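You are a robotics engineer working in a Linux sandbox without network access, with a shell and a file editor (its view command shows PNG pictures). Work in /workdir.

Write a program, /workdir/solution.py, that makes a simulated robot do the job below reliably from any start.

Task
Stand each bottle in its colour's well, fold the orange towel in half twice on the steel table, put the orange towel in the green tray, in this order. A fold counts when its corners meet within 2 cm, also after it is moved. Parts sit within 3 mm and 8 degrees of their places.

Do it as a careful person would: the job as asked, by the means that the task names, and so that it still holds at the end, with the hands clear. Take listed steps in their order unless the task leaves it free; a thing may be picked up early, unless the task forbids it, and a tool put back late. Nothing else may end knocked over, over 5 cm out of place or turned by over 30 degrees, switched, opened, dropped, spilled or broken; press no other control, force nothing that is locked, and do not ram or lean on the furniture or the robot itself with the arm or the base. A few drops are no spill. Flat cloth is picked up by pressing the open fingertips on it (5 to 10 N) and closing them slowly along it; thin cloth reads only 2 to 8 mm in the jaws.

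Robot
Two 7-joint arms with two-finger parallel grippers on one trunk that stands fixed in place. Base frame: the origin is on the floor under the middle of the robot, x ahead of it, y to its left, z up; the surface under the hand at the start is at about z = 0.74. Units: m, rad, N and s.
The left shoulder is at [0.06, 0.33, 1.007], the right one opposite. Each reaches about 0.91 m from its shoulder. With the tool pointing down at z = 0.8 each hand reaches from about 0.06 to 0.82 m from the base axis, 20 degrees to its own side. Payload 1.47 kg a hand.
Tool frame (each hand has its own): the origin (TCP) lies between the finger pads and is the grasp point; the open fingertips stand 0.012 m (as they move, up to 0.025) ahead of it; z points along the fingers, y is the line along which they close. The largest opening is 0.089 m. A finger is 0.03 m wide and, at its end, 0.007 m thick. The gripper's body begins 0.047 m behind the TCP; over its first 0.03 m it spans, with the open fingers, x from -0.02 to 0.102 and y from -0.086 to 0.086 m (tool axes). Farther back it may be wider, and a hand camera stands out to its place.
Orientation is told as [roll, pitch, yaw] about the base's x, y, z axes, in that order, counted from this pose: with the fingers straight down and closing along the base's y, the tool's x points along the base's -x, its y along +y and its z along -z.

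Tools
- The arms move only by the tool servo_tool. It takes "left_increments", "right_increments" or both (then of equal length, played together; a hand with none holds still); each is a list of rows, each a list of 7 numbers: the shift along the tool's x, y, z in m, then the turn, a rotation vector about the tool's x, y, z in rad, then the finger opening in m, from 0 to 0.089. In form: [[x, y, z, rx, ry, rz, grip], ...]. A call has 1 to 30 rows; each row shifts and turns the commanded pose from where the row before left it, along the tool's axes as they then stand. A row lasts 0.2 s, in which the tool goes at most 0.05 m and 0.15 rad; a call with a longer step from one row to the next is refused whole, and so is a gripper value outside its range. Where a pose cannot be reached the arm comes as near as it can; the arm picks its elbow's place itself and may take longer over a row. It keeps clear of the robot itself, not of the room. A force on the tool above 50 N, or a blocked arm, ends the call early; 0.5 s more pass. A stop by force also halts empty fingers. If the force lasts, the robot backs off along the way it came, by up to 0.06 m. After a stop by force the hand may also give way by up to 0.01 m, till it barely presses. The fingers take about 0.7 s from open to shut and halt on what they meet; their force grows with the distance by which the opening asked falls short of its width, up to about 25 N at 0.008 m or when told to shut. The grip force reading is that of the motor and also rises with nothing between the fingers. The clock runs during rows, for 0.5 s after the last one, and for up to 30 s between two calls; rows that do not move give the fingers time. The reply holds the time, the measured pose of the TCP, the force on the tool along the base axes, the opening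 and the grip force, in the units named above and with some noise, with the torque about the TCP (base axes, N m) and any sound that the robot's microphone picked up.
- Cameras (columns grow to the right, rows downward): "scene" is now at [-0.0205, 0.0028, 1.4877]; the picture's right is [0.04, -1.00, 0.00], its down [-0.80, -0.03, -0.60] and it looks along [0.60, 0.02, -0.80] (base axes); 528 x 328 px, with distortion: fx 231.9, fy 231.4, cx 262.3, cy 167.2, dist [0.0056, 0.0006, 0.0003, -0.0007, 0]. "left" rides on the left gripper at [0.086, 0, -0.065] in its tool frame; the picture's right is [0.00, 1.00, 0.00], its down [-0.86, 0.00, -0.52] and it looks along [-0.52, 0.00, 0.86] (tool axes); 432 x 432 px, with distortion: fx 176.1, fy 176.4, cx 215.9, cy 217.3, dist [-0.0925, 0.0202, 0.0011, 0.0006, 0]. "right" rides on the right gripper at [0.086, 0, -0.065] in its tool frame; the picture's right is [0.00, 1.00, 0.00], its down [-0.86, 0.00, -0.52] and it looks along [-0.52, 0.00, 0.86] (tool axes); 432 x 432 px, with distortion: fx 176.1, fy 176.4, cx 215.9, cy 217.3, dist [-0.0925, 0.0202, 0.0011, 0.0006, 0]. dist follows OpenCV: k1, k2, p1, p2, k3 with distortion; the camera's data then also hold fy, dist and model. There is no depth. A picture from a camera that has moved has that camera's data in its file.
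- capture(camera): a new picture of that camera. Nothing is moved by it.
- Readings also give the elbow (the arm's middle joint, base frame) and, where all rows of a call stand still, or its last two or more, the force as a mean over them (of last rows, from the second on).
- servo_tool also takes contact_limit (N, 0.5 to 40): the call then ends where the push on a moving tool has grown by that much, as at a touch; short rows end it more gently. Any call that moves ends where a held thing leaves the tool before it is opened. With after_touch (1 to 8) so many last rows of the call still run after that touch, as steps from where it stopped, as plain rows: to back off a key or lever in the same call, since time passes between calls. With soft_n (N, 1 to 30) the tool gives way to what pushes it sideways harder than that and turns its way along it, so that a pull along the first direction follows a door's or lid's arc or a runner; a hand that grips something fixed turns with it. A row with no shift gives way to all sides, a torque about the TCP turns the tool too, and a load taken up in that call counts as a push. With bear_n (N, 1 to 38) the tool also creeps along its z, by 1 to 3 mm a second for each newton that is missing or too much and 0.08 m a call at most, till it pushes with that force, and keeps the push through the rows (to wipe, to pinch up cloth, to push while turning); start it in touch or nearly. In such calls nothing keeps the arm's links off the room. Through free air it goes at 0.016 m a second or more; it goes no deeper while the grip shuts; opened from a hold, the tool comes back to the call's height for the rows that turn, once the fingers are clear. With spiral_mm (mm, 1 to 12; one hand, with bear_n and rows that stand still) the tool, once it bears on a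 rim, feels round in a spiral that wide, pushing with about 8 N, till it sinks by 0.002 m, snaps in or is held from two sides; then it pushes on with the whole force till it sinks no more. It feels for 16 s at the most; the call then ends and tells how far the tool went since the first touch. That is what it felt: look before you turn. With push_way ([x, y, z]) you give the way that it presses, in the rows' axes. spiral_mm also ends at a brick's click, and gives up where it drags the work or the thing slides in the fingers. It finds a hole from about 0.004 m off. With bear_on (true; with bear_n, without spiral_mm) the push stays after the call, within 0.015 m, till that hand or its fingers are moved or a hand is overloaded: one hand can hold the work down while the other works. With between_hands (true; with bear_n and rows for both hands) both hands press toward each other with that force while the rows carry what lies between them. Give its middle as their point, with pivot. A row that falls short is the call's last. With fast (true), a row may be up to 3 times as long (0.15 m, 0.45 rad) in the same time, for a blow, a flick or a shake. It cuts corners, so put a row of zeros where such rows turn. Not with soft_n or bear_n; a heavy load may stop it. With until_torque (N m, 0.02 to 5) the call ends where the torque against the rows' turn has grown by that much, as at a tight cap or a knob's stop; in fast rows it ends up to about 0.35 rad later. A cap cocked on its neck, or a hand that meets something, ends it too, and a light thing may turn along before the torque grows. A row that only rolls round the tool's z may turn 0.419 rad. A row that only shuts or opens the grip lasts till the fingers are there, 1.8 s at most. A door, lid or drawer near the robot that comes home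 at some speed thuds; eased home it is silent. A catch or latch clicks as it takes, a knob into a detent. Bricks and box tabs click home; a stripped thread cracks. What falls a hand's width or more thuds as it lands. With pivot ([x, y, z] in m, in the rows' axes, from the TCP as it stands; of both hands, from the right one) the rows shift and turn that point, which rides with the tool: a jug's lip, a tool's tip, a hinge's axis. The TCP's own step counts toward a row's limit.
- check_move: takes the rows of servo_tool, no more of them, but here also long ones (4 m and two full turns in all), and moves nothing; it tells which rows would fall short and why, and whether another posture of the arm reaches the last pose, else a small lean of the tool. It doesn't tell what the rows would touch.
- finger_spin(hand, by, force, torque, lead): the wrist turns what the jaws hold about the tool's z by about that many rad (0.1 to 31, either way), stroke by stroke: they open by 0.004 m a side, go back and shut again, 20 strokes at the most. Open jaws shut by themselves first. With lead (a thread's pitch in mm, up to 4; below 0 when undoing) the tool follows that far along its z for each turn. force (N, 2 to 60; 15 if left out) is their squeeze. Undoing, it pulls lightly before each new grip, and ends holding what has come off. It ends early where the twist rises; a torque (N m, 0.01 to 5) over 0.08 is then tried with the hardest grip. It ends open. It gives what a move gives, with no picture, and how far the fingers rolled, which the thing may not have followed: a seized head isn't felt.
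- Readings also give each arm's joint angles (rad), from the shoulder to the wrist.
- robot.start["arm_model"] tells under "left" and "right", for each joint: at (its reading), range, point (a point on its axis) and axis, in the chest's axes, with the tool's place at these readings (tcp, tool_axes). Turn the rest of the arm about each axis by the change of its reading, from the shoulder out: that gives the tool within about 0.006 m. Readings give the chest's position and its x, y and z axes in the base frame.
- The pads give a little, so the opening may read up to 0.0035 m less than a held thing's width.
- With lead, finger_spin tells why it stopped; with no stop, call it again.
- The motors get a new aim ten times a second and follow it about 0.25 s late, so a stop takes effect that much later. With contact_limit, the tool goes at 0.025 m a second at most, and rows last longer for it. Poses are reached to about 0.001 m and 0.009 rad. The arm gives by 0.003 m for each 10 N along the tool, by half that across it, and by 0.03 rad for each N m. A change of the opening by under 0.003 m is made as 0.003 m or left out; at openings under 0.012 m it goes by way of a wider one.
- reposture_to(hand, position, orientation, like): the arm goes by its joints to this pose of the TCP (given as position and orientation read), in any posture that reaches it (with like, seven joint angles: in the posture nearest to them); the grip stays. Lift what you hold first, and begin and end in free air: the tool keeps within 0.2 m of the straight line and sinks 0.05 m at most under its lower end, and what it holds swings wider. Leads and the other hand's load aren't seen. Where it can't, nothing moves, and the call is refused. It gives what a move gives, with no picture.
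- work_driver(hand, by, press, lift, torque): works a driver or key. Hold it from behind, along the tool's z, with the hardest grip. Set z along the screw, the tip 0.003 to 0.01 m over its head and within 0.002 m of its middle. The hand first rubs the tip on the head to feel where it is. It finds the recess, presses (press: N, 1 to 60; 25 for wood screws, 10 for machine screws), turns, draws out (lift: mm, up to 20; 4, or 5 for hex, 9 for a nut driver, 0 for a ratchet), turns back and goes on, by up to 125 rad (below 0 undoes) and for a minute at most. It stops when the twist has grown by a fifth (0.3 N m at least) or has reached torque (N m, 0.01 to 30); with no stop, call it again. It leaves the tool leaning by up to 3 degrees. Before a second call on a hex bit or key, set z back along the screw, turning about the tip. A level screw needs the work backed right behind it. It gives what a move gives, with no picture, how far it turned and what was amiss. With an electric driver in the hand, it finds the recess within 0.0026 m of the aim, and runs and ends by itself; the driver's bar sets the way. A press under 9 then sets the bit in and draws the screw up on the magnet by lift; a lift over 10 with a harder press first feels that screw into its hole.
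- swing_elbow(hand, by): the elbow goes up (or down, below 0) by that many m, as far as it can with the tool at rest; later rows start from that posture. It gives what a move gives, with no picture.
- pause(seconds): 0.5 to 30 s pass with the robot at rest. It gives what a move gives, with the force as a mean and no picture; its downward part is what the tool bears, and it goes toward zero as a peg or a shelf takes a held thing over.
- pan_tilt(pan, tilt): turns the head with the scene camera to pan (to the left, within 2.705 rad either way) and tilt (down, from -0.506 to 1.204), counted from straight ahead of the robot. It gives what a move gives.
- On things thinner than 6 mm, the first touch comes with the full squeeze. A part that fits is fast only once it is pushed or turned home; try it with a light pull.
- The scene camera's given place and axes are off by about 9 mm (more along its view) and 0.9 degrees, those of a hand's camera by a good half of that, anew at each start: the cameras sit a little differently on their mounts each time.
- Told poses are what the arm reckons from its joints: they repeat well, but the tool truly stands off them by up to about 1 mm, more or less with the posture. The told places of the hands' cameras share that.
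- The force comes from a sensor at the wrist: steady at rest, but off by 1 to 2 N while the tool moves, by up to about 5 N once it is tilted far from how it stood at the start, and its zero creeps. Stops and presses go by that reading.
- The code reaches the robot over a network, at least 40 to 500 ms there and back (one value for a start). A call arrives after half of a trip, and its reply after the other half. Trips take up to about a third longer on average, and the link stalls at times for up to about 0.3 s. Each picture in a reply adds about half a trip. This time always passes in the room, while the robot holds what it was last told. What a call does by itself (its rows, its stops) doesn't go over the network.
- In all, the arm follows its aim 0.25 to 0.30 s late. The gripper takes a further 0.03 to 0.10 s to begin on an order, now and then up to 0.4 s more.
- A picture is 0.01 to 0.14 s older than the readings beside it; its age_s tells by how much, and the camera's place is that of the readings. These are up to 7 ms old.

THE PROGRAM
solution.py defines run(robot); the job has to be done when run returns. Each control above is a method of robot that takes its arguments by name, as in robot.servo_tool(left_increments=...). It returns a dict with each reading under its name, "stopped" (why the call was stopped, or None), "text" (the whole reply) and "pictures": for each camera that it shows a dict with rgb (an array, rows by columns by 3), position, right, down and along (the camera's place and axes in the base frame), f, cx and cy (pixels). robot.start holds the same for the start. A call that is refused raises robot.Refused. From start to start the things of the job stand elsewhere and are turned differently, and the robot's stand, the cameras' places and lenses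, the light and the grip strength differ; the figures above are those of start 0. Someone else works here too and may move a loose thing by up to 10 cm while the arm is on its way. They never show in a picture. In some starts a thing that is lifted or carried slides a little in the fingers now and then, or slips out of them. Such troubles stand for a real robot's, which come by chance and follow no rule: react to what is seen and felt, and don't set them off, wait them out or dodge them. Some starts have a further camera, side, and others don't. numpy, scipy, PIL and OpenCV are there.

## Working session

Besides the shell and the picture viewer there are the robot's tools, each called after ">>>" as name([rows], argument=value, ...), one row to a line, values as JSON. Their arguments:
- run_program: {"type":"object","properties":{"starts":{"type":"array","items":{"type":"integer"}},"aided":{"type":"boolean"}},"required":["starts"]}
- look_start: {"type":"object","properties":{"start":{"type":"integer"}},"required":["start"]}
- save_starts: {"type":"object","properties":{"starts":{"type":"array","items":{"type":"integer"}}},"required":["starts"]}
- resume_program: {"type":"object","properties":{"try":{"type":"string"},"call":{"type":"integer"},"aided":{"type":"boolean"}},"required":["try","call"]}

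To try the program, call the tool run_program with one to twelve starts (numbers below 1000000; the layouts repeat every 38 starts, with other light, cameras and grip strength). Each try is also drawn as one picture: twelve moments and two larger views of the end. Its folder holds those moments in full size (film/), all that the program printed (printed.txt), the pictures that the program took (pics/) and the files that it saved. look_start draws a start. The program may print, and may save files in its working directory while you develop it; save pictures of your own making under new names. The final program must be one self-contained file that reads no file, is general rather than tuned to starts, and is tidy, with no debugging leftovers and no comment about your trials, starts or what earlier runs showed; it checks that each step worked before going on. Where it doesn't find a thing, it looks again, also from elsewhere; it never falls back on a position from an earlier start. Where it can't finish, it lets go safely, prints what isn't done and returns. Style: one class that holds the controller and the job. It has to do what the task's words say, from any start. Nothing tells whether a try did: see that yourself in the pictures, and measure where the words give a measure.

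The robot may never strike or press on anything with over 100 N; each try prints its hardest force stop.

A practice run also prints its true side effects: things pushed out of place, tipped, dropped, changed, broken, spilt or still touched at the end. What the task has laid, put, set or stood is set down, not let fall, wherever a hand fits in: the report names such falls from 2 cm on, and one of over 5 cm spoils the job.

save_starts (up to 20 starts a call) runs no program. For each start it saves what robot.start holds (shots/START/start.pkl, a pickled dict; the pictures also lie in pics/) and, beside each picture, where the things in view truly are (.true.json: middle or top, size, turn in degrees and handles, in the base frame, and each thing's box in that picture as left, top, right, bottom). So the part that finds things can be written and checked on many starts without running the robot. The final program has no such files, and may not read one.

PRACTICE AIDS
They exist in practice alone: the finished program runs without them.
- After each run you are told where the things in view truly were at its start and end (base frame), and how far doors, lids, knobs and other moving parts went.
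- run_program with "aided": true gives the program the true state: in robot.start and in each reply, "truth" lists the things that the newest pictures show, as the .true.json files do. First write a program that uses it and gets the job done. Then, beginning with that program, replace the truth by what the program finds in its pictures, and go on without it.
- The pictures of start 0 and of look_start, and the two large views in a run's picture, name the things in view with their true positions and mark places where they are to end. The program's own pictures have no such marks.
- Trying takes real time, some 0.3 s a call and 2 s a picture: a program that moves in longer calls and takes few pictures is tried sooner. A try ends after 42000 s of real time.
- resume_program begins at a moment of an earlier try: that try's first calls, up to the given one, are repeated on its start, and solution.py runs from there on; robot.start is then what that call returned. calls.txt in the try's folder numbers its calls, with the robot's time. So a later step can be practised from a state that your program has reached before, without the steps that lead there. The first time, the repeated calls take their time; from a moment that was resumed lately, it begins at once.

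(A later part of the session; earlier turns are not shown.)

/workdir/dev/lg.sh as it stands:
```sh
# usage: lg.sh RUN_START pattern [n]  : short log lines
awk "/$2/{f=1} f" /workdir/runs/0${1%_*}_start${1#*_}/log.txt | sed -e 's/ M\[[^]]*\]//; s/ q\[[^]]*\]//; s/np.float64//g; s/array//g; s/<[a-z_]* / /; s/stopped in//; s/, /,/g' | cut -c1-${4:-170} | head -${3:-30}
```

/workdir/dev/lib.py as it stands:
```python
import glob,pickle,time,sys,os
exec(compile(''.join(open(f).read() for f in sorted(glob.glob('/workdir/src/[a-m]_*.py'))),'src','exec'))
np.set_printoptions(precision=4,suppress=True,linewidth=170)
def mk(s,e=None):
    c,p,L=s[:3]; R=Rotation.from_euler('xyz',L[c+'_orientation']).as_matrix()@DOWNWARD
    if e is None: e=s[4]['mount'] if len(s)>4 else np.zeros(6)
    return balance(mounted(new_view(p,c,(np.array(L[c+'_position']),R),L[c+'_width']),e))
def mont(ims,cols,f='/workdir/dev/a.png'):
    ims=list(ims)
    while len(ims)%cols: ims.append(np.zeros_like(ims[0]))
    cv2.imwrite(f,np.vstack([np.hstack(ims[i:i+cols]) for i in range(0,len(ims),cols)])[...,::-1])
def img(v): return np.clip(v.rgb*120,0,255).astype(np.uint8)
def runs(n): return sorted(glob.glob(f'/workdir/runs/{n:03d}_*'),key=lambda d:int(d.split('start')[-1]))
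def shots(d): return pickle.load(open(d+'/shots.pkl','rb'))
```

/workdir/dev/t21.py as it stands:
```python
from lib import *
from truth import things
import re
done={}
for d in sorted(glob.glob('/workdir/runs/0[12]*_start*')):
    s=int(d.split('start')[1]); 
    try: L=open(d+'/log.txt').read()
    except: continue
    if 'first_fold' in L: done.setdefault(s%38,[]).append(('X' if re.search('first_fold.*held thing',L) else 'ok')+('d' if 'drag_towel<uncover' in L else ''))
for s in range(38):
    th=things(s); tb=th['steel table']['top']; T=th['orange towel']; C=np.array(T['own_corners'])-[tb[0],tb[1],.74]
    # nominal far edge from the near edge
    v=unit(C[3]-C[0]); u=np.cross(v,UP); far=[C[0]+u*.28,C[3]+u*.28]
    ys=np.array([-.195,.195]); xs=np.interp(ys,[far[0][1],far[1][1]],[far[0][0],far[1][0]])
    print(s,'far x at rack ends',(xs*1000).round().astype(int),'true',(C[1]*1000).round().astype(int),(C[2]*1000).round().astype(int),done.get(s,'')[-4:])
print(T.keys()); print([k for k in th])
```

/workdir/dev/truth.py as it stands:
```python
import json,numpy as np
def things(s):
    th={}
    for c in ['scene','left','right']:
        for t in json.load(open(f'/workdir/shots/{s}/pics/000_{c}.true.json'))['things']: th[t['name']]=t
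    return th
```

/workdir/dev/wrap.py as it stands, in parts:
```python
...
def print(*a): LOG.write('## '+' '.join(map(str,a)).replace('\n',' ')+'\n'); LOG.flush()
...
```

>>> run_program(starts=[1010,1011,1012,1015,1023,962,982,965,979,953,957,985], aided=true)

```text
start 1010: the program ran to its end; ended at 555 s after 279 calls; force stops 0; side effects: none; picture: runs/029_start1010/film.png
truly, at the start (base frame, m): red care bottle middle [0.395, 0.207, 0.784], turned -64.0 degrees; yellow care bottle middle [0.415, 0.395, 0.779], turned -171.0 degrees; blue care bottle middle [0.539, 0.411, 0.774], turned 43.0 degrees; green care bottle middle [0.587, 0.326, 0.787], turned -72.0 degrees; white care bottle middle [0.405, 0.275, 0.777], turned 170.0 degrees; purple care bottle middle [0.497, 0.198, 0.782], turned -100.0 degrees; pink care bottle middle [0.456, 0.533, 0.772], turned 44.0 degrees; orange towel middle [0.474, -0.033, 0.741], its own corners [[0.338, -0.255, 0.741], [0.618, -0.242, 0.741], [0.603, 0.18, 0.741], [0.324, 0.167, 0.741]], 100% lying open; steel table top [0.69, -0.05, 0.74], turned -90.0 degrees; tray top [0.55, -0.466, 0.744], turned -74.0 degrees
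truly, at the end (base frame, m): red care bottle middle [0.689, 0.114, 0.789], turned -139.0 degrees; yellow care bottle middle [0.689, 0.059, 0.784], turned 84.0 degrees; blue care bottle middle [0.689, 0.004, 0.779], turned 44.0 degrees; green care bottle middle [0.689, -0.051, 0.792], turned -147.0 degrees; white care bottle middle [0.689, -0.104, 0.782], turned -96.0 degrees; purple care bottle middle [0.689, -0.161, 0.787], turned -55.0 degrees; pink care bottle middle [0.688, -0.216, 0.777], turned -19.0 degrees; orange towel middle [0.547, -0.474, 0.749], its own corners [[0.433, -0.44, 0.75], [0.433, -0.437, 0.748], [0.431, -0.439, 0.747], [0.436, -0.437, 0.745]], 27% lying open; steel table top [0.69, -0.05, 0.74], turned -90.0 degrees; tray top [0.55, -0.466, 0.744], turned -74.0 degrees; green tray middle [0.55, -0.466, 0.755], turned -74.0 degrees

start 1011: the program ran to its end; ended at 531 s after 267 calls; force stops 0; side effects: none; picture: runs/029_start1011/film.png
truly, at the start (base frame, m): red care bottle middle [0.412, 0.293, 0.784], turned 102.0 degrees; yellow care bottle middle [0.37, 0.234, 0.779], turned -77.0 degrees; blue care bottle middle [0.543, 0.306, 0.774], turned -85.0 degrees; green care bottle middle [0.575, 0.234, 0.787], turned -86.0 degrees; white care bottle middle [0.647, 0.231, 0.777], turned 102.0 degrees; purple care bottle middle [0.658, 0.178, 0.782], turned 89.0 degrees; pink care bottle middle [0.499, 0.465, 0.772], turned -121.0 degrees; orange towel middle [0.502, -0.09, 0.741], its own corners [[0.346, -0.299, 0.741], [0.626, -0.311, 0.741], [0.651, 0.11, 0.741], [0.371, 0.123, 0.741]], 100% lying open; steel table top [0.69, -0.1, 0.74], turned -90.0 degrees; tray top [0.551, -0.477, 0.744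], turned -111.0 degrees; leaflet middle [0.861, -0.006, 0.873], turned -101.0 degrees
truly, at the end (base frame, m): red care bottle middle [0.688, 0.065, 0.789], turned 11.0 degrees; yellow care bottle middle [0.689, 0.011, 0.784], turned -61.0 degrees; blue care bottle middle [0.69, -0.045, 0.779], turned -85.0 degrees; green care bottle middle [0.688, -0.1, 0.792], turned -146.0 degrees; white care bottle middle [0.689, -0.155, 0.782], turned 177.0 degrees; purple care bottle middle [0.689, -0.209, 0.787], turned 119.0 degrees; pink care bottle middle [0.688, -0.265, 0.777], turned 101.0 degrees; orange towel middle [0.545, -0.473, 0.75], its own corners [[0.469, -0.38, 0.752], [0.468, -0.378, 0.748], [0.467, -0.384, 0.746], [0.472, -0.393, 0.745]], 27% lying open; steel table top [0.69, -0.1, 0.74], turned -90.0 degrees; tray top [0.551, -0.477, 0.744], turned -111.0 degrees; green tray middle [0.551, -0.477, 0.755], turned -111.0 degrees

start 1012: the program ran to its end; ended at 814 s after 460 calls; force stops 0; side effects: none; picture: runs/029_start1012/film.png
truly, at the start (base frame, m): red care bottle middle [0.743, 0.35, 0.784], turned 139.0 degrees; yellow care bottle middle [0.469, 0.305, 0.779], turned -21.0 degrees; blue care bottle middle [0.479, 0.417, 0.774], turned 2.0 degrees; green care bottle middle [0.562, 0.404, 0.787], turned -63.0 degrees; white care bottle middle [0.586, 0.26, 0.777], turned 17.0 degrees; purple care bottle middle [0.429, 0.36, 0.782], turned 44.0 degrees; pink care bottle middle [0.605, 0.487, 0.772], turned 114.0 degrees; orange towel middle [0.556, 0.016, 0.741], its own corners [[0.398, -0.191, 0.741], [0.677, -0.205, 0.741], [0.707, 0.213, 0.741], [0.429, 0.23, 0.741]], 100% lying open; steel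 table top [0.74, 0.0, 0.74], turned -90.0 degrees; tray top [0.612, -0.422, 0.744], turned -90.0 degrees
truly, at the end (base frame, m): red care bottle middle [0.739, 0.164, 0.789], turned 34.0 degrees; yellow care bottle middle [0.739, 0.109, 0.784], turned -81.0 degrees; blue care bottle middle [0.739, 0.055, 0.779], turned 77.0 degrees; green care bottle middle [0.739, 0.0, 0.792], turned -153.0 degrees; white care bottle middle [0.739, -0.055, 0.782], turned -28.0 degrees; purple care bottle middle [0.739, -0.111, 0.787], turned -16.0 degrees; pink care bottle middle [0.74, -0.166, 0.777], turned 25.0 degrees; orange towel middle [0.528, -0.036, 0.742], its own corners [[0.418, -0.262, 0.745], [0.649, -0.241, 0.741], [0.65, 0.172, 0.75], [0.385, 0.152, 0.741]], 94% lying open; steel table top [0.74, 0.0, 0.74], turned -90.0 degrees; tray top [0.612, -0.422, 0.744], turned -90.0 degrees; green tray middle [0.612, -0.422, 0.755], turned -90.0 degrees

start 1015: the program ran to its end; ended at 883 s after 474 calls; force stops 0; side effects: none; picture: runs/029_start1015/film.png
truly, at the start (base frame, m): red care bottle middle [0.703, 0.218, 0.784], turned -55.0 degrees; yellow care bottle middle [0.451, 0.405, 0.779], turned 15.0 degrees; blue care bottle middle [0.438, 0.275, 0.774], turned 81.0 degrees; green care bottle middle [0.491, 0.297, 0.787], turned -90.0 degrees; white care bottle middle [0.513, 0.364, 0.777], turned 171.0 degrees; purple care bottle middle [0.583, 0.441, 0.782], turned 49.0 degrees; pink care bottle middle [0.452, 0.211, 0.772], turned 20.0 degrees; orange towel middle [0.556, -0.052, 0.741], its own corners [[0.398, -0.258, 0.741], [0.678, -0.273, 0.741], [0.702, 0.14, 0.75], [0.429, 0.163, 0.741]], 100% lying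 open; steel table top [0.74, -0.05, 0.74], turned -90.0 degrees; tray top [0.629, -0.445, 0.744], turned -113.0 degrees
truly, at the end (base frame, m): red care bottle middle [0.739, 0.114, 0.789], turned -116.0 degrees; yellow care bottle middle [0.739, 0.059, 0.784], turned -75.0 degrees; blue care bottle middle [0.74, 0.004, 0.779], turned 81.0 degrees; green care bottle middle [0.739, -0.051, 0.792], turned -150.0 degrees; white care bottle middle [0.739, -0.106, 0.782], turned -84.0 degrees; purple care bottle middle [0.739, -0.161, 0.787], turned 32.0 degrees; pink care bottle middle [0.738, -0.216, 0.777], turned -54.0 degrees; orange towel middle [0.523, -0.04, 0.743], its own corners [[0.386, -0.249, 0.743], [0.578, -0.215, 0.741], [0.666, 0.155, 0.741], [0.46, 0.157, 0.741]], 89% lying open; steel table top [0.74, -0.05, 0.74], turned -90.0 degrees; tray top [0.629, -0.445, 0.744], turned -113.0 degrees; green tray middle [0.629, -0.445, 0.755], turned -113.0 degrees

start 1023: the program ran to its end; ended at 588 s after 266 calls; force stops 0; side effects: none; picture: runs/029_start1023/film.png
truly, at the start (base frame, m): red care bottle middle [0.447, 0.402, 0.784], turned 113.0 degrees; yellow care bottle middle [0.415, 0.281, 0.779], turned 158.0 degrees; blue care bottle middle [0.513, 0.258, 0.774], turned 77.0 degrees; green care bottle middle [0.544, 0.4, 0.787], turned -104.0 degrees; white care bottle middle [0.634, 0.5, 0.777], turned -28.0 degrees; purple care bottle middle [0.35, 0.361, 0.782], turned 133.0 degrees; pink care bottle middle [0.565, 0.335, 0.772], turned -75.0 degrees; orange towel middle [0.523, 0.009, 0.742], its own corners [[0.378, -0.206, 0.741], [0.654, -0.205, 0.751], [0.655, 0.214, 0.762], [0.384, 0.215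, 0.741]], 99% lying open; steel table top [0.69, 0.0, 0.74], turned -90.0 degrees; tray top [0.499, -0.384, 0.744], turned -73.0 degrees; green tray middle [0.499, -0.384, 0.755], turned -73.0 degrees
truly, at the end (base frame, m): red care bottle middle [0.69, 0.166, 0.789], turned 8.0 degrees; yellow care bottle middle [0.689, 0.111, 0.784], turned 83.0 degrees; blue care bottle middle [0.689, 0.056, 0.779], turned -73.0 degrees; green care bottle middle [0.689, 0.001, 0.792], turned 166.0 degrees; white care bottle middle [0.69, -0.054, 0.782], turned -43.0 degrees; purple care bottle middle [0.689, -0.11, 0.787], turned 59.0 degrees; pink care bottle middle [0.69, -0.165, 0.777], turned -149.0 degrees; orange towel middle [0.496, -0.388, 0.75], its own corners [[0.381, -0.356, 0.749], [0.379, -0.355, 0.747], [0.38, -0.359, 0.747], [0.385, -0.358, 0.745]], 26% lying open; steel table top [0.69, 0.0, 0.74], turned -90.0 degrees; tray top [0.499, -0.384, 0.744], turned -73.0 degrees; green tray middle [0.499, -0.384, 0.755], turned -73.0 degrees

start 962: the program ran to its end; ended at 720 s after 354 calls; force stops 0; side effects: none; picture: runs/029_start962/film.png
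truly, at the start (base frame, m): red care bottle middle [0.685, 0.427, 0.784], turned 37.0 degrees; yellow care bottle middle [0.518, 0.284, 0.779], turned -59.0 degrees; blue care bottle middle [0.569, 0.184, 0.774], turned -49.0 degrees; green care bottle middle [0.491, 0.136, 0.787], turned -87.0 degrees; white care bottle middle [0.703, 0.153, 0.777], turned -38.0 degrees; purple care bottle middle [0.725, 0.323, 0.782], turned 52.0 degrees; pink care bottle middle [0.617, 0.423, 0.772], turned -78.0 degrees; orange towel middle [0.602, -0.084, 0.741], its own corners [[0.438, -0.285, 0.741], [0.717, -0.31, 0.741], [0.759, 0.108, 0.741], [0.483, 0.125, 0.741]], 100% lying open; steel table top [0.79, -0.1, 0.74], turned -90.0 degrees; tray top [0.701, -0.515, 0.744], turned -105.0 degrees
truly, at the end (base frame, m): red care bottle middle [0.789, 0.065, 0.789], turned -50.0 degrees; yellow care bottle middle [0.789, 0.009, 0.784], turned -83.0 degrees; blue care bottle middle [0.789, -0.044, 0.779], turned -94.0 degrees; green care bottle middle [0.789, -0.1, 0.792], turned -60.0 degrees; white care bottle middle [0.789, -0.155, 0.782], turned -67.0 degrees; purple care bottle middle [0.789, -0.209, 0.787], turned -8.0 degrees; pink care bottle middle [0.789, -0.265, 0.777], turned 131.0 degrees; orange towel middle [0.708, -0.197, 0.755], its own corners [[0.692, -0.319, 0.741], [0.663, -0.305, 0.741], [0.702, -0.041, 0.741], [0.63, -0.105, 0.741]], 23% lying open; steel table top [0.79, -0.1, 0.74], turned -90.0 degrees; tray top [0.701, -0.515, 0.744], turned -105.0 degrees

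start 982: the program ran to its end; ended at 654 s after 295 calls; force stops 0; side effects: none; picture: runs/029_start982/film.png
truly, at the start (base frame, m): red care bottle middle [0.621, 0.149, 0.784], turned -108.0 degrees; yellow care bottle middle [0.589, 0.342, 0.779], turned -18.0 degrees; blue care bottle middle [0.468, 0.249, 0.774], turned -76.0 degrees; green care bottle middle [0.693, 0.236, 0.787], turned -121.0 degrees; white care bottle middle [0.455, 0.186, 0.777], turned -173.0 degrees; purple care bottle middle [0.678, 0.146, 0.782], turned 152.0 degrees; pink care bottle middle [0.565, 0.149, 0.772], turned -123.0 degrees; orange towel middle [0.616, -0.107, 0.741], its own corners [[0.47, -0.322, 0.741], [0.75, -0.322, 0.741], [0.752, 0.096, 0.757], [0.477, 0.1, 0.741]], 100% lying open; steel table top [0.79, -0.1, 0.74], turned -90.0 degrees; tray top [0.602, -0.476, 0.744], turned -105.0 degrees; green tray middle [0.602, -0.476, 0.755], turned -105.0 degrees
truly, at the end (base frame, m): red care bottle middle [0.79, 0.065, 0.789], turned -153.0 degrees; yellow care bottle middle [0.789, 0.01, 0.784], turned -18.0 degrees; blue care bottle middle [0.789, -0.044, 0.779], turned -135.0 degrees; green care bottle middle [0.789, -0.1, 0.792], turned -88.0 degrees; white care bottle middle [0.789, -0.155, 0.782], turned 128.0 degrees; purple care bottle middle [0.789, -0.209, 0.787], turned 151.0 degrees; pink care bottle middle [0.789, -0.265, 0.777], turned -129.0 degrees; orange towel middle [0.597, -0.472, 0.749], its own corners [[0.518, -0.383, 0.751], [0.517, -0.381, 0.748], [0.515, -0.385, 0.747], [0.52, -0.388, 0.745]], 27% lying open; steel table top [0.79, -0.1, 0.74], turned -90.0 degrees; tray top [0.602, -0.476,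 0.744], turned -105.0 degrees; green tray middle [0.602, -0.476, 0.755], turned -105.0 degrees

start 965: the program ran to its end; ended at 518 s after 248 calls; force stops 0; side effects: none; picture: runs/029_start965/film.png
truly, at the start (base frame, m): red care bottle middle [0.552, 0.301, 0.784], turned -72.0 degrees; yellow care bottle middle [0.465, 0.351, 0.779], turned 56.0 degrees; blue care bottle middle [0.465, 0.542, 0.774], turned -33.0 degrees; green care bottle middle [0.581, 0.246, 0.787], turned -89.0 degrees; white care bottle middle [0.643, 0.2, 0.777], turned 64.0 degrees; purple care bottle middle [0.361, 0.408, 0.782], turned -101.0 degrees; pink care bottle middle [0.445, 0.203, 0.772], turned 89.0 degrees; orange towel middle [0.514, -0.056, 0.741], its own corners [[0.367, -0.27, 0.741], [0.647, -0.271, 0.741], [0.652, 0.149, 0.753], [0.375, 0.152, 0.741]], 100% lying open; steel table top [0.69, -0.05, 0.74], turned -90.0 degrees; tray top [0.608, -0.464, 0.744], turned -76.0 degrees; leaflet middle [0.818, 0.057, 0.873], turned -88.0 degrees
truly, at the end (base frame, m): red care bottle middle [0.69, 0.115, 0.789], turned -150.0 degrees; yellow care bottle middle [0.69, 0.06, 0.784], turned -34.0 degrees; blue care bottle middle [0.689, 0.005, 0.779], turned -63.0 degrees; green care bottle middle [0.69, -0.05, 0.792], turned -149.0 degrees; white care bottle middle [0.69, -0.106, 0.782], turned -10.0 degrees; purple care bottle middle [0.69, -0.16, 0.787], turned -160.0 degrees; pink care bottle middle [0.689, -0.216, 0.777], turned 27.0 degrees; orange towel middle [0.607, -0.467, 0.749], its own corners [[0.495, -0.426, 0.75], [0.494, -0.424, 0.748], [0.493, -0.429, 0.747], [0.499, -0.426, 0.745]], 27% lying open; steel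 table top [0.69, -0.05, 0.74], turned -90.0 degrees; tray top [0.608, -0.464, 0.744], turned -76.0 degrees; green tray middle [0.608, -0.464, 0.755], turned -76.0 degrees

start 979: the program ran to its end; ended at 522 s after 271 calls; force stops 0; side effects: none; picture: runs/029_start979/film.png
truly, at the start (base frame, m): red care bottle middle [0.476, 0.532, 0.784], turned 165.0 degrees; yellow care bottle middle [0.738, 0.503, 0.779], turned 30.0 degrees; blue care bottle middle [0.748, 0.315, 0.774], turned -22.0 degrees; green care bottle middle [0.584, 0.364, 0.787], turned -121.0 degrees; white care bottle middle [0.534, 0.321, 0.777], turned 80.0 degrees; purple care bottle middle [0.679, 0.477, 0.782], turned 134.0 degrees; pink care bottle middle [0.667, 0.422, 0.772], turned -9.0 degrees; orange towel middle [0.608, 0.049, 0.741], its own corners [[0.467, -0.17, 0.741], [0.747, -0.163, 0.741], [0.745, 0.257, 0.741], [0.465, 0.253, 0.741]], 100% lying open; steel table top [0.79, 0.05, 0.74], turned -90.0 degrees; tray top [0.718, -0.352, 0.744], turned -74.0 degrees; green tray middle [0.718, -0.352, 0.755], turned -74.0 degrees
truly, at the end (base frame, m): red care bottle middle [0.79, 0.215, 0.789], turned 76.0 degrees; yellow care bottle middle [0.79, 0.16, 0.784], turned -45.0 degrees; blue care bottle middle [0.789, 0.105, 0.779], turned -23.0 degrees; green care bottle middle [0.789, 0.05, 0.792], turned -106.0 degrees; white care bottle middle [0.789, -0.005, 0.782], turned 50.0 degrees; purple care bottle middle [0.789, -0.06, 0.787], turned 104.0 degrees; pink care bottle middle [0.789, -0.115, 0.777], turned -129.0 degrees; orange towel middle [0.714, -0.356, 0.749], its own corners [[0.602, -0.316, 0.75], [0.601, -0.314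, 0.748], [0.599, -0.324, 0.747], [0.604, -0.324, 0.745]], 27% lying open; steel table top [0.79, 0.05, 0.74], turned -90.0 degrees; tray top [0.718, -0.352, 0.744], turned -74.0 degrees

start 953: the program ran to its end; ended at 545 s after 245 calls; force stops 0; side effects: none; picture: runs/029_start953/film.png
truly, at the start (base frame, m): red care bottle middle [0.512, 0.425, 0.784], turned -14.0 degrees; yellow care bottle middle [0.681, 0.417, 0.779], turned -127.0 degrees; blue care bottle middle [0.614, 0.488, 0.774], turned 90.0 degrees; green care bottle middle [0.412, 0.203, 0.787], turned -91.0 degrees; white care bottle middle [0.505, 0.518, 0.777], turned -42.0 degrees; purple care bottle middle [0.527, 0.277, 0.782], turned 106.0 degrees; pink care bottle middle [0.378, 0.285, 0.772], turned -103.0 degrees; orange towel middle [0.508, -0.056, 0.741], its own corners [[0.366, -0.274, 0.741], [0.647, -0.268, 0.741], [0.645, 0.152, 0.741], [0.365, 0.149, 0.741]], 100% lying open; steel table top [0.69, -0.05, 0.74], turned -90.0 degrees; tray top [0.596, -0.48, 0.744], turned -111.0 degrees
truly, at the end (base frame, m): red care bottle middle [0.688, 0.115, 0.789], turned -116.0 degrees; yellow care bottle middle [0.689, 0.061, 0.784], turned 128.0 degrees; blue care bottle middle [0.689, 0.006, 0.779], turned 76.0 degrees; green care bottle middle [0.689, -0.05, 0.792], turned -62.0 degrees; white care bottle middle [0.689, -0.104, 0.782], turned -56.0 degrees; purple care bottle middle [0.69, -0.16, 0.787], turned 136.0 degrees; pink care bottle middle [0.69, -0.215, 0.777], turned -103.0 degrees; orange towel middle [0.59, -0.477, 0.75], its own corners [[0.519, -0.38, 0.75], [0.52, -0.378, 0.748], [0.518, -0.38, 0.747], [0.524,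 -0.382, 0.745]], 27% lying open; steel table top [0.69, -0.05, 0.74], turned -90.0 degrees; tray top [0.596, -0.48, 0.744], turned -111.0 degrees; green tray middle [0.596, -0.48, 0.755], turned -111.0 degrees

start 957: the program ran to its end; ended at 545 s after 245 calls; force stops 0; side effects: none; picture: runs/029_start957/film.png
truly, at the start (base frame, m): red care bottle middle [0.383, 0.249, 0.784], turned -118.0 degrees; yellow care bottle middle [0.453, 0.248, 0.779], turned 68.0 degrees; blue care bottle middle [0.342, 0.434, 0.774], turned 22.0 degrees; green care bottle middle [0.572, 0.346, 0.787], turned -92.0 degrees; white care bottle middle [0.618, 0.255, 0.777], turned -117.0 degrees; purple care bottle middle [0.515, 0.266, 0.782], turned 167.0 degrees; pink care bottle middle [0.497, 0.452, 0.772], turned 128.0 degrees; orange towel middle [0.501, -0.027, 0.741], its own corners [[0.369, -0.252, 0.741], [0.648, -0.234, 0.741], [0.627, 0.188, 0.741], [0.347, 0.17, 0.741]], 100% lying open; steel table top [0.69, -0.05, 0.74], turned -90.0 degrees; tray top [0.544, -0.404, 0.744], turned -97.0 degrees; green tray middle [0.544, -0.404, 0.755], turned -97.0 degrees
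truly, at the end (base frame, m): red care bottle middle [0.689, 0.114, 0.789], turned 167.0 degrees; yellow care bottle middle [0.689, 0.059, 0.784], turned -7.0 degrees; blue care bottle middle [0.689, 0.004, 0.779], turned 25.0 degrees; green care bottle middle [0.689, -0.05, 0.792], turned -167.0 degrees; white care bottle middle [0.689, -0.106, 0.782], turned -117.0 degrees; purple care bottle middle [0.688, -0.16, 0.787], turned 175.0 degrees; pink care bottle middle [0.689, -0.216, 0.777], turned 86.0 degrees; orange towel middle [0.539, -0.402, 0.749], its own corners [[0.448, -0.326, 0.751], [0.449, -0.322, 0.748], [0.447, -0.324, 0.746], [0.454, -0.321, 0.745]], 27% lying open; steel table top [0.69, -0.05, 0.74], turned -90.0 degrees; tray top [0.544, -0.404, 0.744], turned -97.0 degrees; green tray middle [0.544, -0.404, 0.755], turned -97.0 degrees

start 985: the program ran to its end; ended at 587 s after 289 calls; force stops 0; side effects: none; picture: runs/029_start985/film.png
truly, at the start (base frame, m): red care bottle middle [0.447, 0.402, 0.784], turned 113.0 degrees; yellow care bottle middle [0.415, 0.281, 0.779], turned 158.0 degrees; blue care bottle middle [0.513, 0.258, 0.774], turned 77.0 degrees; green care bottle middle [0.544, 0.399, 0.787], turned -104.0 degrees; white care bottle middle [0.634, 0.5, 0.777], turned -28.0 degrees; purple care bottle middle [0.35, 0.361, 0.782], turned 133.0 degrees; pink care bottle middle [0.566, 0.335, 0.772], turned -75.0 degrees; orange towel middle [0.523, 0.009, 0.742], its own corners [[0.377, -0.206, 0.741], [0.654, -0.206, 0.751], [0.655, 0.213, 0.762], [0.384, 0.215, 0.741]], 99% lying open; steel table top [0.69, 0.0, 0.74], turned -90.0 degrees; tray top [0.499, -0.384, 0.744],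 turned -73.0 degrees; green tray middle [0.499, -0.384, 0.755], turned -73.0 degrees
truly, at the end (base frame, m): red care bottle middle [0.69, 0.165, 0.789], turned 9.0 degrees; yellow care bottle middle [0.69, 0.109, 0.784], turned 83.0 degrees; blue care bottle middle [0.69, 0.054, 0.779], turned -72.0 degrees; green care bottle middle [0.689, 0.0, 0.792], turned -158.0 degrees; white care bottle middle [0.69, -0.055, 0.782], turned -44.0 degrees; purple care bottle middle [0.69, -0.11, 0.787], turned 58.0 degrees; pink care bottle middle [0.69, -0.165, 0.777], turned -147.0 degrees; orange towel middle [0.499, -0.384, 0.751], its own corners [[0.383, -0.356, 0.75], [0.382, -0.352, 0.748], [0.384, -0.357, 0.745], [0.391, -0.351, 0.745]], 26% lying open; steel table top [0.69, 0.0, 0.74], turned -90.0 degrees; tray top [0.499, -0.384, 0.744], turned -73.0 degrees; green tray middle [0.499, -0.384, 0.755], turned -73.0 degrees
```

```bash
cd /workdir; for s in 962 1012 1015; do echo "=== $s"; grep -E "^##.*(outline \('towel|Stopped|EXC|lifts_whole|edge_pinch)|T towel" runs/029_start$s/log.txt | sed -e 's/np.float64//g; s/array//g; s/np.//g; s/, /,/g' | cut -c1-170 | tail -32; done
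```

```text
=== 962
   T towel [[0.438,-0.285,0.741],[0.717,-0.31,0.741],[0.759,0.108,0.741],[0.483,0.125,0.741]] dmax 507
## outline ('towel',(([ 0.5996,-0.0878, 0.74  ]),(-0.1),([0.2754,0.4096]),(0.99),True_))
## outline ('towel',(([ 0.5908,-0.088 , 0.74  ]),(-0.101),([0.2569,0.3823]),(0.988),True_))
   T towel [[0.429,-0.276,0.741],[0.709,-0.297,0.741],[0.759,0.109,0.741],[0.485,0.124,0.743]] dmax 507
## outline ('towel',(([ 0.5919,-0.0805, 0.74  ]),(-0.124),([0.2743,0.4005]),(0.984),True_))
## outline ('towel',(([ 0.5834,-0.0819, 0.74  ]),(-0.123),([0.256 ,0.3737]),(0.983),True_))
   T towel [[0.421,-0.258,0.741],[0.699,-0.292,0.741],[0.763,0.109,0.741],[0.488,0.126,0.741]] dmax 501
## outline ('towel',(([ 0.5908,-0.0721, 0.74  ]),(-0.157),([0.2745,0.3978]),(0.97),True_))
## outline ('towel',(([ 0.5824,-0.074 , 0.74  ]),(-0.157),([0.256 ,0.3709]),(0.969),True_))
   T towel [[0.432,-0.266,0.741],[0.712,-0.273,0.741],[0.741,0.1,0.741],[0.48,0.123,0.741]] dmax 478
## outline ('towel',(([ 0.5843,-0.0715, 0.74  ]),(-0.093),([0.2748,0.3816]),(0.982),True_))
   T towel [[0.432,-0.266,0.741],[0.712,-0.273,0.741],[0.742,0.101,0.741],[0.474,0.14,0.741]] dmax 480
## outline ('towel',(([ 0.5899,-0.0619, 0.74  ]),(-0.099),([0.2786,0.3935]),(0.985),True_))
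   T towel [[0.692,-0.319,0.741],[0.663,-0.305,0.741],[0.702,-0.041,0.741],[0.63,-0.105,0.741]] dmax 278
## outline ('towel',(([ 0.7179,-0.1752, 0.74  ]),(0.157),([0.1129,0.2763]),(0.911),True_))
## Stopped,since the towel does not lie neatly folded. Not done: folding the towel; putting the towel in the tray.
=== 1012
   T towel [[0.398,-0.191,0.741],[0.677,-0.205,0.741],[0.707,0.213,0.741],[0.429,0.23,0.741]] dmax 508
## outline ('towel',(([0.5678,0.0263,0.74  ]),(-0.09),([0.2831,0.4257]),(0.995),True_))
## outline ('towel',(([0.5579,0.0252,0.74  ]),(-0.089),([0.2644,0.3969]),(0.992),True_))
   T towel [[0.392,-0.182,0.741],[0.671,-0.191,0.741],[0.707,0.214,0.742],[0.438,0.235,0.741]] dmax 506
## outline ('towel',(([0.5623,0.0341,0.74  ]),(-0.116),([0.2827,0.415 ]),(0.991),True_))
## outline ('towel',(([0.5538,0.0324,0.74  ]),(-0.114),([0.2638,0.3872]),(0.99),True_))
   T towel [[0.389,-0.177,0.741],[0.668,-0.192,0.741],[0.704,0.213,0.743],[0.433,0.237,0.741]] dmax 501
## outline ('towel',(([0.5616,0.0349,0.74  ]),(-0.12),([0.2832,0.4131]),(0.993),True_))
## outline ('towel',(([0.5532,0.0329,0.74  ]),(-0.12),([0.2641,0.3853]),(0.992),True_))
   T towel [[0.42,-0.134,0.741],[0.7,-0.109,0.741],[0.692,0.202,0.754],[0.499,0.273,0.741]] dmax 432
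## outline ('towel',(([0.5707,0.0682,0.74  ]),(-0.062),([0.2639,0.3627]),(0.951),True_))
## outline ('towel',(([0.5582,0.0615,0.74  ]),(-0.038),([0.2588,0.3536]),(0.95),True_))
   T towel [[0.418,-0.262,0.745],[0.649,-0.241,0.741],[0.65,0.172,0.75],[0.385,0.152,0.741]] dmax 492
## outline ('towel',(([ 0.5332,-0.029 , 0.74  ]),(0.046),([0.2682,0.4013]),(0.972),True_))
## outline ('towel',(([ 0.533,-0.029, 0.74 ]),(0.047),([0.2683,0.4015]),(0.972),True_))
## outline ('towel',(([ 0.5331,-0.029 , 0.74  ]),(0.046),([0.268 ,0.4012]),(0.971),True_))
## outline ('towel',(([ 0.5331,-0.0289, 0.74  ]),(0.047),([0.2686,0.4019]),(0.97),True_))
## outline ('towel',(([ 0.5331,-0.0288, 0.74  ]),(0.045),([0.2682,0.4018]),(0.972),True_))
## outline ('towel',(([ 0.5331,-0.0293, 0.74  ]),(0.046),([0.2683,0.4019]),(0.97),True_))
## outline ('towel',(([ 0.5332,-0.0291, 0.74  ]),(0.046),([0.2683,0.4014]),(0.972),True_))
## outline ('towel',(([ 0.5331,-0.0287, 0.74  ]),(0.045),([0.2682,0.4012]),(0.973),True_))
## Stopped,since the towel does not lie neatly folded. Not done: folding the towel; putting the towel in the tray.
=== 1015
   T towel [[0.398,-0.258,0.741],[0.678,-0.273,0.741],[0.702,0.14,0.75],[0.429,0.163,0.741]] dmax 502
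## outline ('towel',(([ 0.5583,-0.0478, 0.74  ]),(-0.073),([0.2788,0.4141]),(0.996),True_))
## outline ('towel',(([ 0.549 ,-0.0478, 0.74  ]),(-0.075),([0.2602,0.3862]),(0.996),True_))
   T towel [[0.389,-0.245,0.741],[0.669,-0.262,0.741],[0.702,0.138,0.742],[0.437,0.169,0.741]] dmax 494
## outline ('towel',(([ 0.5535,-0.0391, 0.74  ]),(-0.112),([0.2771,0.4068]),(0.99),True_))
## outline ('towel',(([ 0.5446,-0.0395, 0.74  ]),(-0.11),([0.2587,0.379 ]),(0.99),True_))
   T towel [[0.388,-0.244,0.741],[0.667,-0.261,0.741],[0.702,0.137,0.741],[0.433,0.17,0.741]] dmax 493
## outline ('towel',(([ 0.5528,-0.0398, 0.74  ]),(-0.112),([0.2786,0.4034]),(0.991),True_))
## outline ('towel',(([ 0.5441,-0.0401, 0.74  ]),(-0.112),([0.2598,0.3767]),(0.99),True_))
   T towel [[0.415,-0.205,0.741],[0.695,-0.207,0.741],[0.686,0.135,0.744],[0.524,0.197,0.741]] dmax 438
## outline ('towel',(([ 0.5637,-0.0126, 0.74  ]),(-0.014),([0.2717,0.3643]),(0.906),True_))
## outline ('towel',(([ 0.5631,-0.0152, 0.74  ]),(-0.021),([0.2729,0.366 ]),(0.903),True_))
   T towel [[0.417,-0.242,0.741],[0.662,-0.244,0.741],[0.702,0.138,0.745],[0.456,0.166,0.741]] dmax 475
## outline ('towel',(([ 0.5601,-0.0344, 0.74  ]),(-0.13),([0.2567,0.382 ]),(0.997),True_))
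   T towel [[0.386,-0.249,0.743],[0.578,-0.215,0.741],[0.666,0.155,0.741],[0.46,0.157,0.741]] dmax 491
## outline ('towel',(([ 0.5326,-0.0355, 0.74  ]),(-0.119),([0.2585,0.4042]),(0.949),True_))
## outline ('towel',(([ 0.5328,-0.0349, 0.74  ]),(-0.119),([0.2591,0.4049]),(0.949),True_))
## outline ('towel',(([ 0.5326,-0.0355, 0.74  ]),(-0.119),([0.2587,0.4049]),(0.95),True_))
## outline ('towel',(([ 0.5326,-0.0353, 0.74  ]),(-0.119),([0.2589,0.4046]),(0.949),True_))
## outline ('towel',(([ 0.5325,-0.0353, 0.74  ]),(-0.119),([0.259 ,0.4048]),(0.949),True_))
## outline ('towel',(([ 0.5325,-0.0355, 0.74  ]),(-0.118),([0.2589,0.4047]),(0.949),True_))
## outline ('towel',(([ 0.5325,-0.0353, 0.74  ]),(-0.119),([0.259 ,0.4047]),(0.948),True_))
## Stopped,since the towel does not lie neatly folded. Not done: folding the towel; putting the towel in the tray.
```

View /workdir/runs/029_start962/film.png

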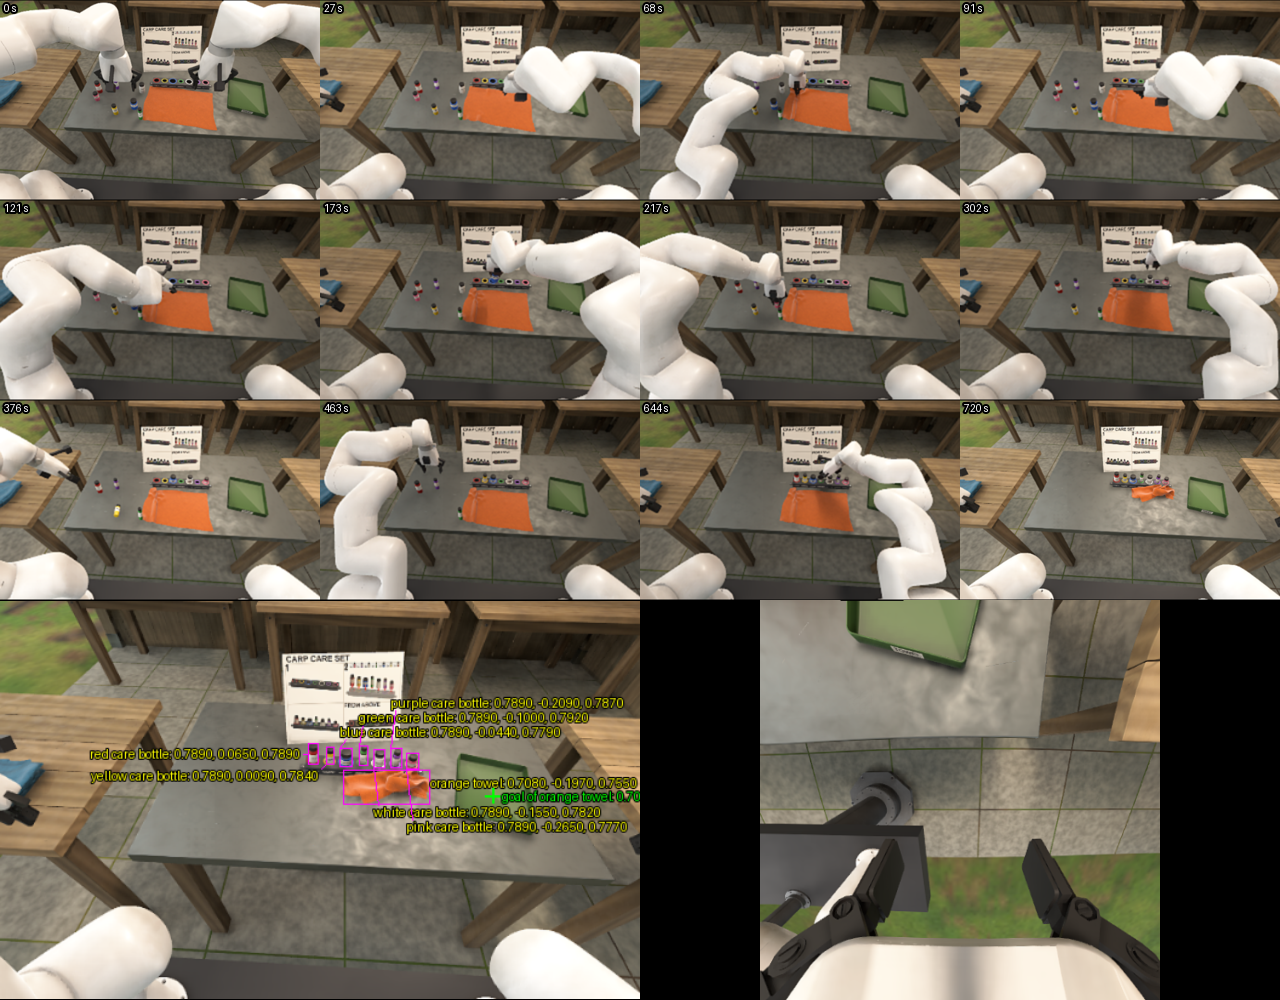

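```bash
cd /workdir; grep -E "tug_free|unpinch" runs/029_start962/log.txt | sed -e 's/ M\[[^]]*\]//; s/ q\[[^]]*\]//; s/, /,/g' | cut -c1-150 | head -40; echo; sh dev/lg.sh 29_962 'spread_towel' 26 170; cd dev; python3 t21.py | cut -c1-150
```

```text
28 50 travel<tug_free l rep p[0.6422,0.0551,0.955] F[0.7,-0.1,-0.2] w0.0888 g0  
29 53 tug_free<clear_the_rack l  p[0.6923,0.0518,0.8653] F[0.7,0.0,-0.2] w0.0472 g0  
30 54 pinch<tug_free l  p[0.6933,0.0538,0.7665] F[0.6,-0.1,0.0] w0.0472 g0  
31 56 pinch<tug_free l {'bear_n': 8} p[0.6944,0.0535,0.7646] F[0.2,0.4,7.9] w0.0475 g1  
32 63 pinch<tug_free l {'bear_n': 8} p[0.6955,0.0528,0.7664] F[-0.1,0.2,8.6] w0.0033 g3  
33 65 tug_free<clear_the_rack l  p[0.6954,0.0529,0.7666] F[0.8,-0.3,0.2] w0.0020 g28  
34 67 shift<tug_free l  p[0.6922,0.0534,0.7664] F[1.9,0.0,4.9] w0.0020 g27  
35 68 shift<tug_free l  p[0.6884,0.0541,0.7665] F[2.6,0.0,2.9] w0.0020 g28  
36 70 shift<tug_free l  p[0.6847,0.0551,0.7665] F[4.1,0.6,1.0] w0.0023 g28  
37 71 shift<tug_free l  p[0.6823,0.0559,0.7682] F[6.0,1.3,-0.4] w0.0023 g28  
38 72 shift<tug_free l  p[0.6802,0.0573,0.7712] F[9.1,1.6,-0.9] w0.0023 g28  
39 74 shift<tug_free l  p[0.6787,0.0586,0.7736] F[12.0,2.0,-1.7] w0.0023 g28  
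40 75 shift<tug_free l  p[0.6772,0.0602,0.7761] F[16.0,2.7,-2.7] w0.0023 g28  
41 77 shift<tug_free l  p[0.6763,0.0609,0.7778] F[19.3,3.3,-3.9] w0.0023 g28  
42 78 shift<tug_free l  p[0.6732,0.0617,0.7797] F[21.1,3.2,-4.5] w0.0023 g28  
43 79 shift<tug_free l  p[0.659,0.0543,0.7802] F[0.5,-0.1,-0.4] w0.0020 g28  
44 81 unpinch<tug_free l  p[0.6732,0.0529,0.7741] F[0.7,-0.4,0.1] w0.0020 g28  
45 82 unpinch<tug_free l  p[0.6731,0.0529,0.7743] F[0.5,-0.4,-0.2] w0.0469 g0  
46 84 shift<unpinch l  p[0.672,0.0539,0.9151] F[0.4,-0.4,0.0] w0.0469 g0  

334 670 travel l rep p[0.51,0.1019,0.9552] F[0.9,0.6,0.1] w0.0436 g0  
335 673 travel r rep p[0.4722,-0.2278,0.9548] F[0.4,0.1,0.1] w0.0888 g0  
336 676 pinch l  p[0.51,0.101,0.767] F[1.2,0.5,0.5] w0.0469 g0  
336 676 pinch r  p[0.4719,-0.2264,0.7675] F[0.4,-0.1,0.1] w0.0469 g0  
337 678 pinch l {'bear_n': 7} p[0.5115,0.1002,0.7645] F[-0.3,1.1,7.5] w0.0472 g1  
337 678 pinch r {'bear_n': 7} p[0.473,-0.2261,0.7649] F[-1.0,-0.3,8.1] w0.0472 g1  
338 685 pinch l {'bear_n': 7} p[0.5117,0.0994,0.7665] F[0.5,0.6,8.1] w0.0026 g4  
338 685 pinch r {'bear_n': 7} p[0.4737,-0.2253,0.7665] F[-0.9,-0.6,7.9] w0.0040 g4  
339 688 shift l  p[0.5117,0.0994,1.0075] F[1.1,-0.2,0.3] w0.0026 g5  
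339 688 shift r  p[0.4728,-0.2265,1.0082] F[0.3,-0.1,-0.5] w0.0023 g28  
340 691 hang_and_lay l  p[0.6813,0.0647,1.0088] F[1.3,-3.5,0.0] w0.0026 g4  
340 691 hang_and_lay r  p[0.691,-0.2758,1.0104] F[0.2,3.3,-0.2] w0.0023 g28  
341 692 hang_and_lay l  p[0.6813,0.064,1.0083] F[1.7,-4.5,0.3] w0.0026 g4  
341 692 hang_and_lay r  p[0.7061,-0.2782,1.0063] F[-0.2,5.1,0.2] w0.0023 g28  
342 696 release_end l  p[0.6709,0.0674,0.784] F[0.9,0.1,0.3] w0.0000 g23  row 12 (left hand): the held thing left the tool; the commanded pose is now the 
343 697 release_end l  p[0.671,0.0676,0.7841] F[1.0,0.2,0.6] w0.0300 g0  
344 699 release_end l  p[0.6511,0.0675,0.9001] F[1.2,0.3,0.3] w0.0300 g0  
345 702 release_end r  p[0.6938,-0.2823,0.7829] F[0.6,-0.6,-0.3] w0.0023 g28  
346 704 release_end r  p[0.6947,-0.282,0.7832] F[0.8,-0.6,-0.9] w0.0304 g0  
347 706 release_end r  p[0.6744,-0.2826,0.8998] F[0.6,0.4,-0.3] w0.0304 g0  
348 708 travel l  p[0.6494,0.0675,0.9556] F[1.3,0.2,0.1] w0.0300 g0  
349 710 travel l rep p[0.3196,0.58,1.0301] F[1.0,0.2,0.5] w0.0300 g0  
350 712 travel r  p[0.6487,-0.2817,0.9548] F[0.4,0.0,-0.1] w0.0304 g0  
351 715 travel r rep p[0.4086,-0.0994,1.0502] F[0.9,-0.6,-1.2] w0.0304 g0  
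352 717 look_from r  p[0.409,-0.0998,1.0503] F[0.6,-0.4,-1.0] w0.0888 g0  
353 pic57 right look_from<find_patch
0 far x at rack ends [-91 -81] true [ -91 -214    1] [-81 208   1] ['ok', 'ok', 'ok']
1 far x at rack ends [-26 -24] true [ -29 -219   12] [-38 198  26] ['ok', 'okd']
2 far x at rack ends [-41 -35] true [ -42 -199    1] [-36 216   6] ['okd', 'okd']
3 far x at rack ends [-44 -45] true [ -43 -218    1] [-45 202   1] ['ok', 'ok', 'ok']
4 far x at rack ends [-52 -51] true [ -52 -196    1] [-51 226   1] ['ok']
5 far x at rack ends [-55 -29] true [ -58 -223    1] [-38 193  23] ['okd']
6 far x at rack ends [-75 -83] true [ -75 -197    1] [-84 225   1] ['ok', 'ok']
7 far x at rack ends [-41 -61] true [ -42 -184    1] [-63 238   1] ['ok', 'ok']
8 far x at rack ends [  9 -12] true [  -2 -186   31] [-17 230  20] ['ok']
9 far x at rack ends [-70 -61] true [ -70 -211    1] [-61 212   1] ['ok']
10 far x at rack ends [-81 -81] true [ -81 -219    1] [-81 203   1] ['ok']
11 far x at rack ends [-51 -44] true [ -51 -214    1] [-44 208   1] ['ok']
12 far x at rack ends [-71 -29] true [ -73 -210    1] [-31 208   1] ['ok']
13 far x at rack ends [-71 -74] true [ -71 -220    1] [-74 202   1] ['ok']
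14 far x at rack ends [-2 -6] true [ -15 -198   35] [-18 220  32] ['ok']
15 far x at rack ends [-42 -35] true [ -43 -220    1] [-38 199  13] ['ok', 'okd', 'ok', 'ok']
16 far x at rack ends [-65 -44] true [ -67 -228    1] [-45 194   1] ['ok']
17 far x at rack ends [-55 -51] true [ -55 -214    1] [-51 208   1] ['ok']
18 far x at rack ends [-27 -21] true [ -31 -225    6] [-38 191  30] ['okd']
19 far x at rack ends [-88 -68] true [ -89 -226    1] [-68 196   1] ['ok']
20 far x at rack ends [-94 -40] true [ -96 -214    1] [-38 205   1] ['ok']
21 far x at rack ends [-98 -88] true [ -98 -204    1] [-87 218   1] ['ok']
22 far x at rack ends [-72 -85] true [ -72 -192    1] [-87 230   1] ['ok']
23 far x at rack ends [-63 -40] true [ -64 -211    1] [-39 210   1] ['ok', 'ok']
24 far x at rack ends [-62 -33] true [ -63 -205    1] [-33 213   1] ['ok', 'ok', 'ok', 'ok']
25 far x at rack ends [-8 12] true [ -16 -221   23] [  0 193  33] ['ok']
26 far x at rack ends [-75 -67] true [ -75 -204    1] [-67 219   1] ['ok']
27 far x at rack ends [-60 -32] true [ -62 -223    1] [-38 190  10] ['ok', 'ok', 'ok', 'ok']
28 far x at rack ends [-44 -63] true [ -44 -185    1] [-65 236   1] ['ok']
29 far x at rack ends [-43 -45] true [ -43 -213    1] [-45 207   1] ['ok', 'okd', 'ok']
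30 far x at rack ends [-55 -22] true [ -58 -222    1] [-38 196  29] ['okd']
31 far x at rack ends [-50 -50] true [ -50 -194    1] [-56 228   1] ['ok']
32 far x at rack ends [-40 -33] true [ -40 -222    1] [-38 196  17] ['ok', 'ok']
33 far x at rack ends [-84 -78] true [ -84 -189    1] [-78 233   1] ['ok']
34 far x at rack ends [-70 -61] true [ -70 -211    1] [-61 212   1] ['ok']
35 far x at rack ends [-33 -26] true [ -36 -206   11] [-35 213  22] ['ok', 'ok']
36 far x at rack ends [-85 -80] true [ -85 -225    1] [-80 197   1] ['ok', 'ok']
37 far x at rack ends [-55 -41] true [ -56 -225    1] [-41 197   1] ['ok', 'ok']
dict_keys(['name', 'centre', 'corners', 'top_z', 'own_corners', 'lies_open', 'box'])
['red care bottle', 'yellow care bottle', 'blue care bottle', 'green care bottle', 'white care bottle', 'purple care bottle', 'pink care bottle', 'ora
```

```bash
cd /workdir; for s in 962 1012 1015; do echo "== $s"; grep -E "pic[0-9]+ right look_from<find_patch|pic[0-9]+ right look_from<clear|unpinch<tug.*w0.04" runs/029_start$s/log.txt | awk '{printf "%s:%s ", $1,$2}'; echo; grep -E "shift<tug_free" runs/029_start$s/log.txt | python3 -c "
import sys,re,numpy as np
print([int(np.linalg.norm(eval(re.search(r' F(\[[^]]*\])',l).group(1)))) for l in sys.stdin])"; done; cat dev/crop.py
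```

```text
== 962
8:pic2 17:pic3 26:pic4 45:82 51:pic5 329:pic55 332:pic56 353:pic57 
[5, 3, 4, 6, 9, 12, 16, 19, 21, 0]
== 1012
8:pic2 17:pic3 26:pic4 60:93 95:146 130:193 159:238 165:pic5 342:pic35 345:pic36 366:pic37 378:pic40 390:pic43 402:pic46 414:pic49 426:pic52 438:pic55 450:pic58 
[11, 12, 12, 12, 16, 20, 25, 26, 29, 28, 33, 35, 33, 34, 35, 35, 36, 35, 36, 35, 36, 37, 33, 34, 36, 7, 6, 5, 4, 5, 8, 11, 16, 21, 26, 31, 33, 34, 35, 36, 37, 37, 38, 39, 38, 38, 37, 37, 37, 38, 10, 10, 11, 14, 17, 19, 23, 28, 30, 30, 30, 30, 29, 31, 32, 33, 32, 34, 35, 36, 35, 36, 37, 36, 36, 5, 3, 2, 3, 3, 6, 10, 14, 15, 19, 24, 24, 28, 33, 35, 37, 36, 37, 0]
== 1015
8:pic2 17:pic3 26:pic4 58:92 93:146 128:200 163:249 169:pic5 347:pic35 350:pic36 371:pic37 392:pic38 404:pic41 416:pic44 428:pic47 440:pic50 452:pic53 464:pic56 
[6, 6, 8, 8, 10, 15, 19, 23, 26, 33, 34, 36, 37, 39, 38, 38, 38, 38, 38, 39, 40, 42, 45, 4, 3, 5, 8, 11, 15, 21, 18, 24, 28, 33, 34, 36, 38, 38, 38, 40, 42, 41, 40, 43, 42, 45, 40, 40, 4, 3, 4, 5, 7, 9, 12, 16, 21, 27, 32, 26, 33, 35, 36, 37, 38, 38, 38, 39, 39, 39, 38, 40, 39, 6, 4, 3, 4, 5, 6, 10, 14, 20, 25, 29, 32, 35, 36, 37, 38, 38, 39, 39, 39, 39, 40, 39, 40, 39]
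from lib import *
# crop.py cols halfsize x,y,z run_start=i,j ... (a new x,y,z may come between)
cols=int(sys.argv[1]); H=int(sys.argv[2]); W=min(576,1728//cols); ims=[]
for arg in sys.argv[3:]:
    if '=' not in arg: P=np.array(list(map(float,arg.split(',')))); continue
    rs,_,sel=arg.partition('='); r,_,st=rs.partition('_')
    S=shots(sorted(glob.glob(f'/workdir/runs/{int(r):03d}_*start{st}'))[0])
    for i in map(int,sel.split(',')):
        v=mk(S[i]); c=project(v,P)
        M=np.array([[W/2/H,0,W/2-c[0]*W/2/H],[0,W/2/H,W/2-c[1]*W/2/H]])
        im=cv2.warpAffine(np.ascontiguousarray(S[i][1]['rgb']),M,(W,W),flags=cv2.INTER_CUBIC)
        cv2.putText(im,f'{st}:{i}',(5,W-8),0,0.6,(0,0,255),2); ims.append(im)
mont(ims,cols)
```

```bash
cd /workdir/dev; python3 crop.py 3 135 0.6,-0.07,0.74 29_962=4,5,55 0.55,0.02,0.74 29_1012=5,37 0.55,-0.03,0.74 29_1015=5,37,38 0.53,-0.03,0.74 29_1012=38
```

```text
(no output)
```

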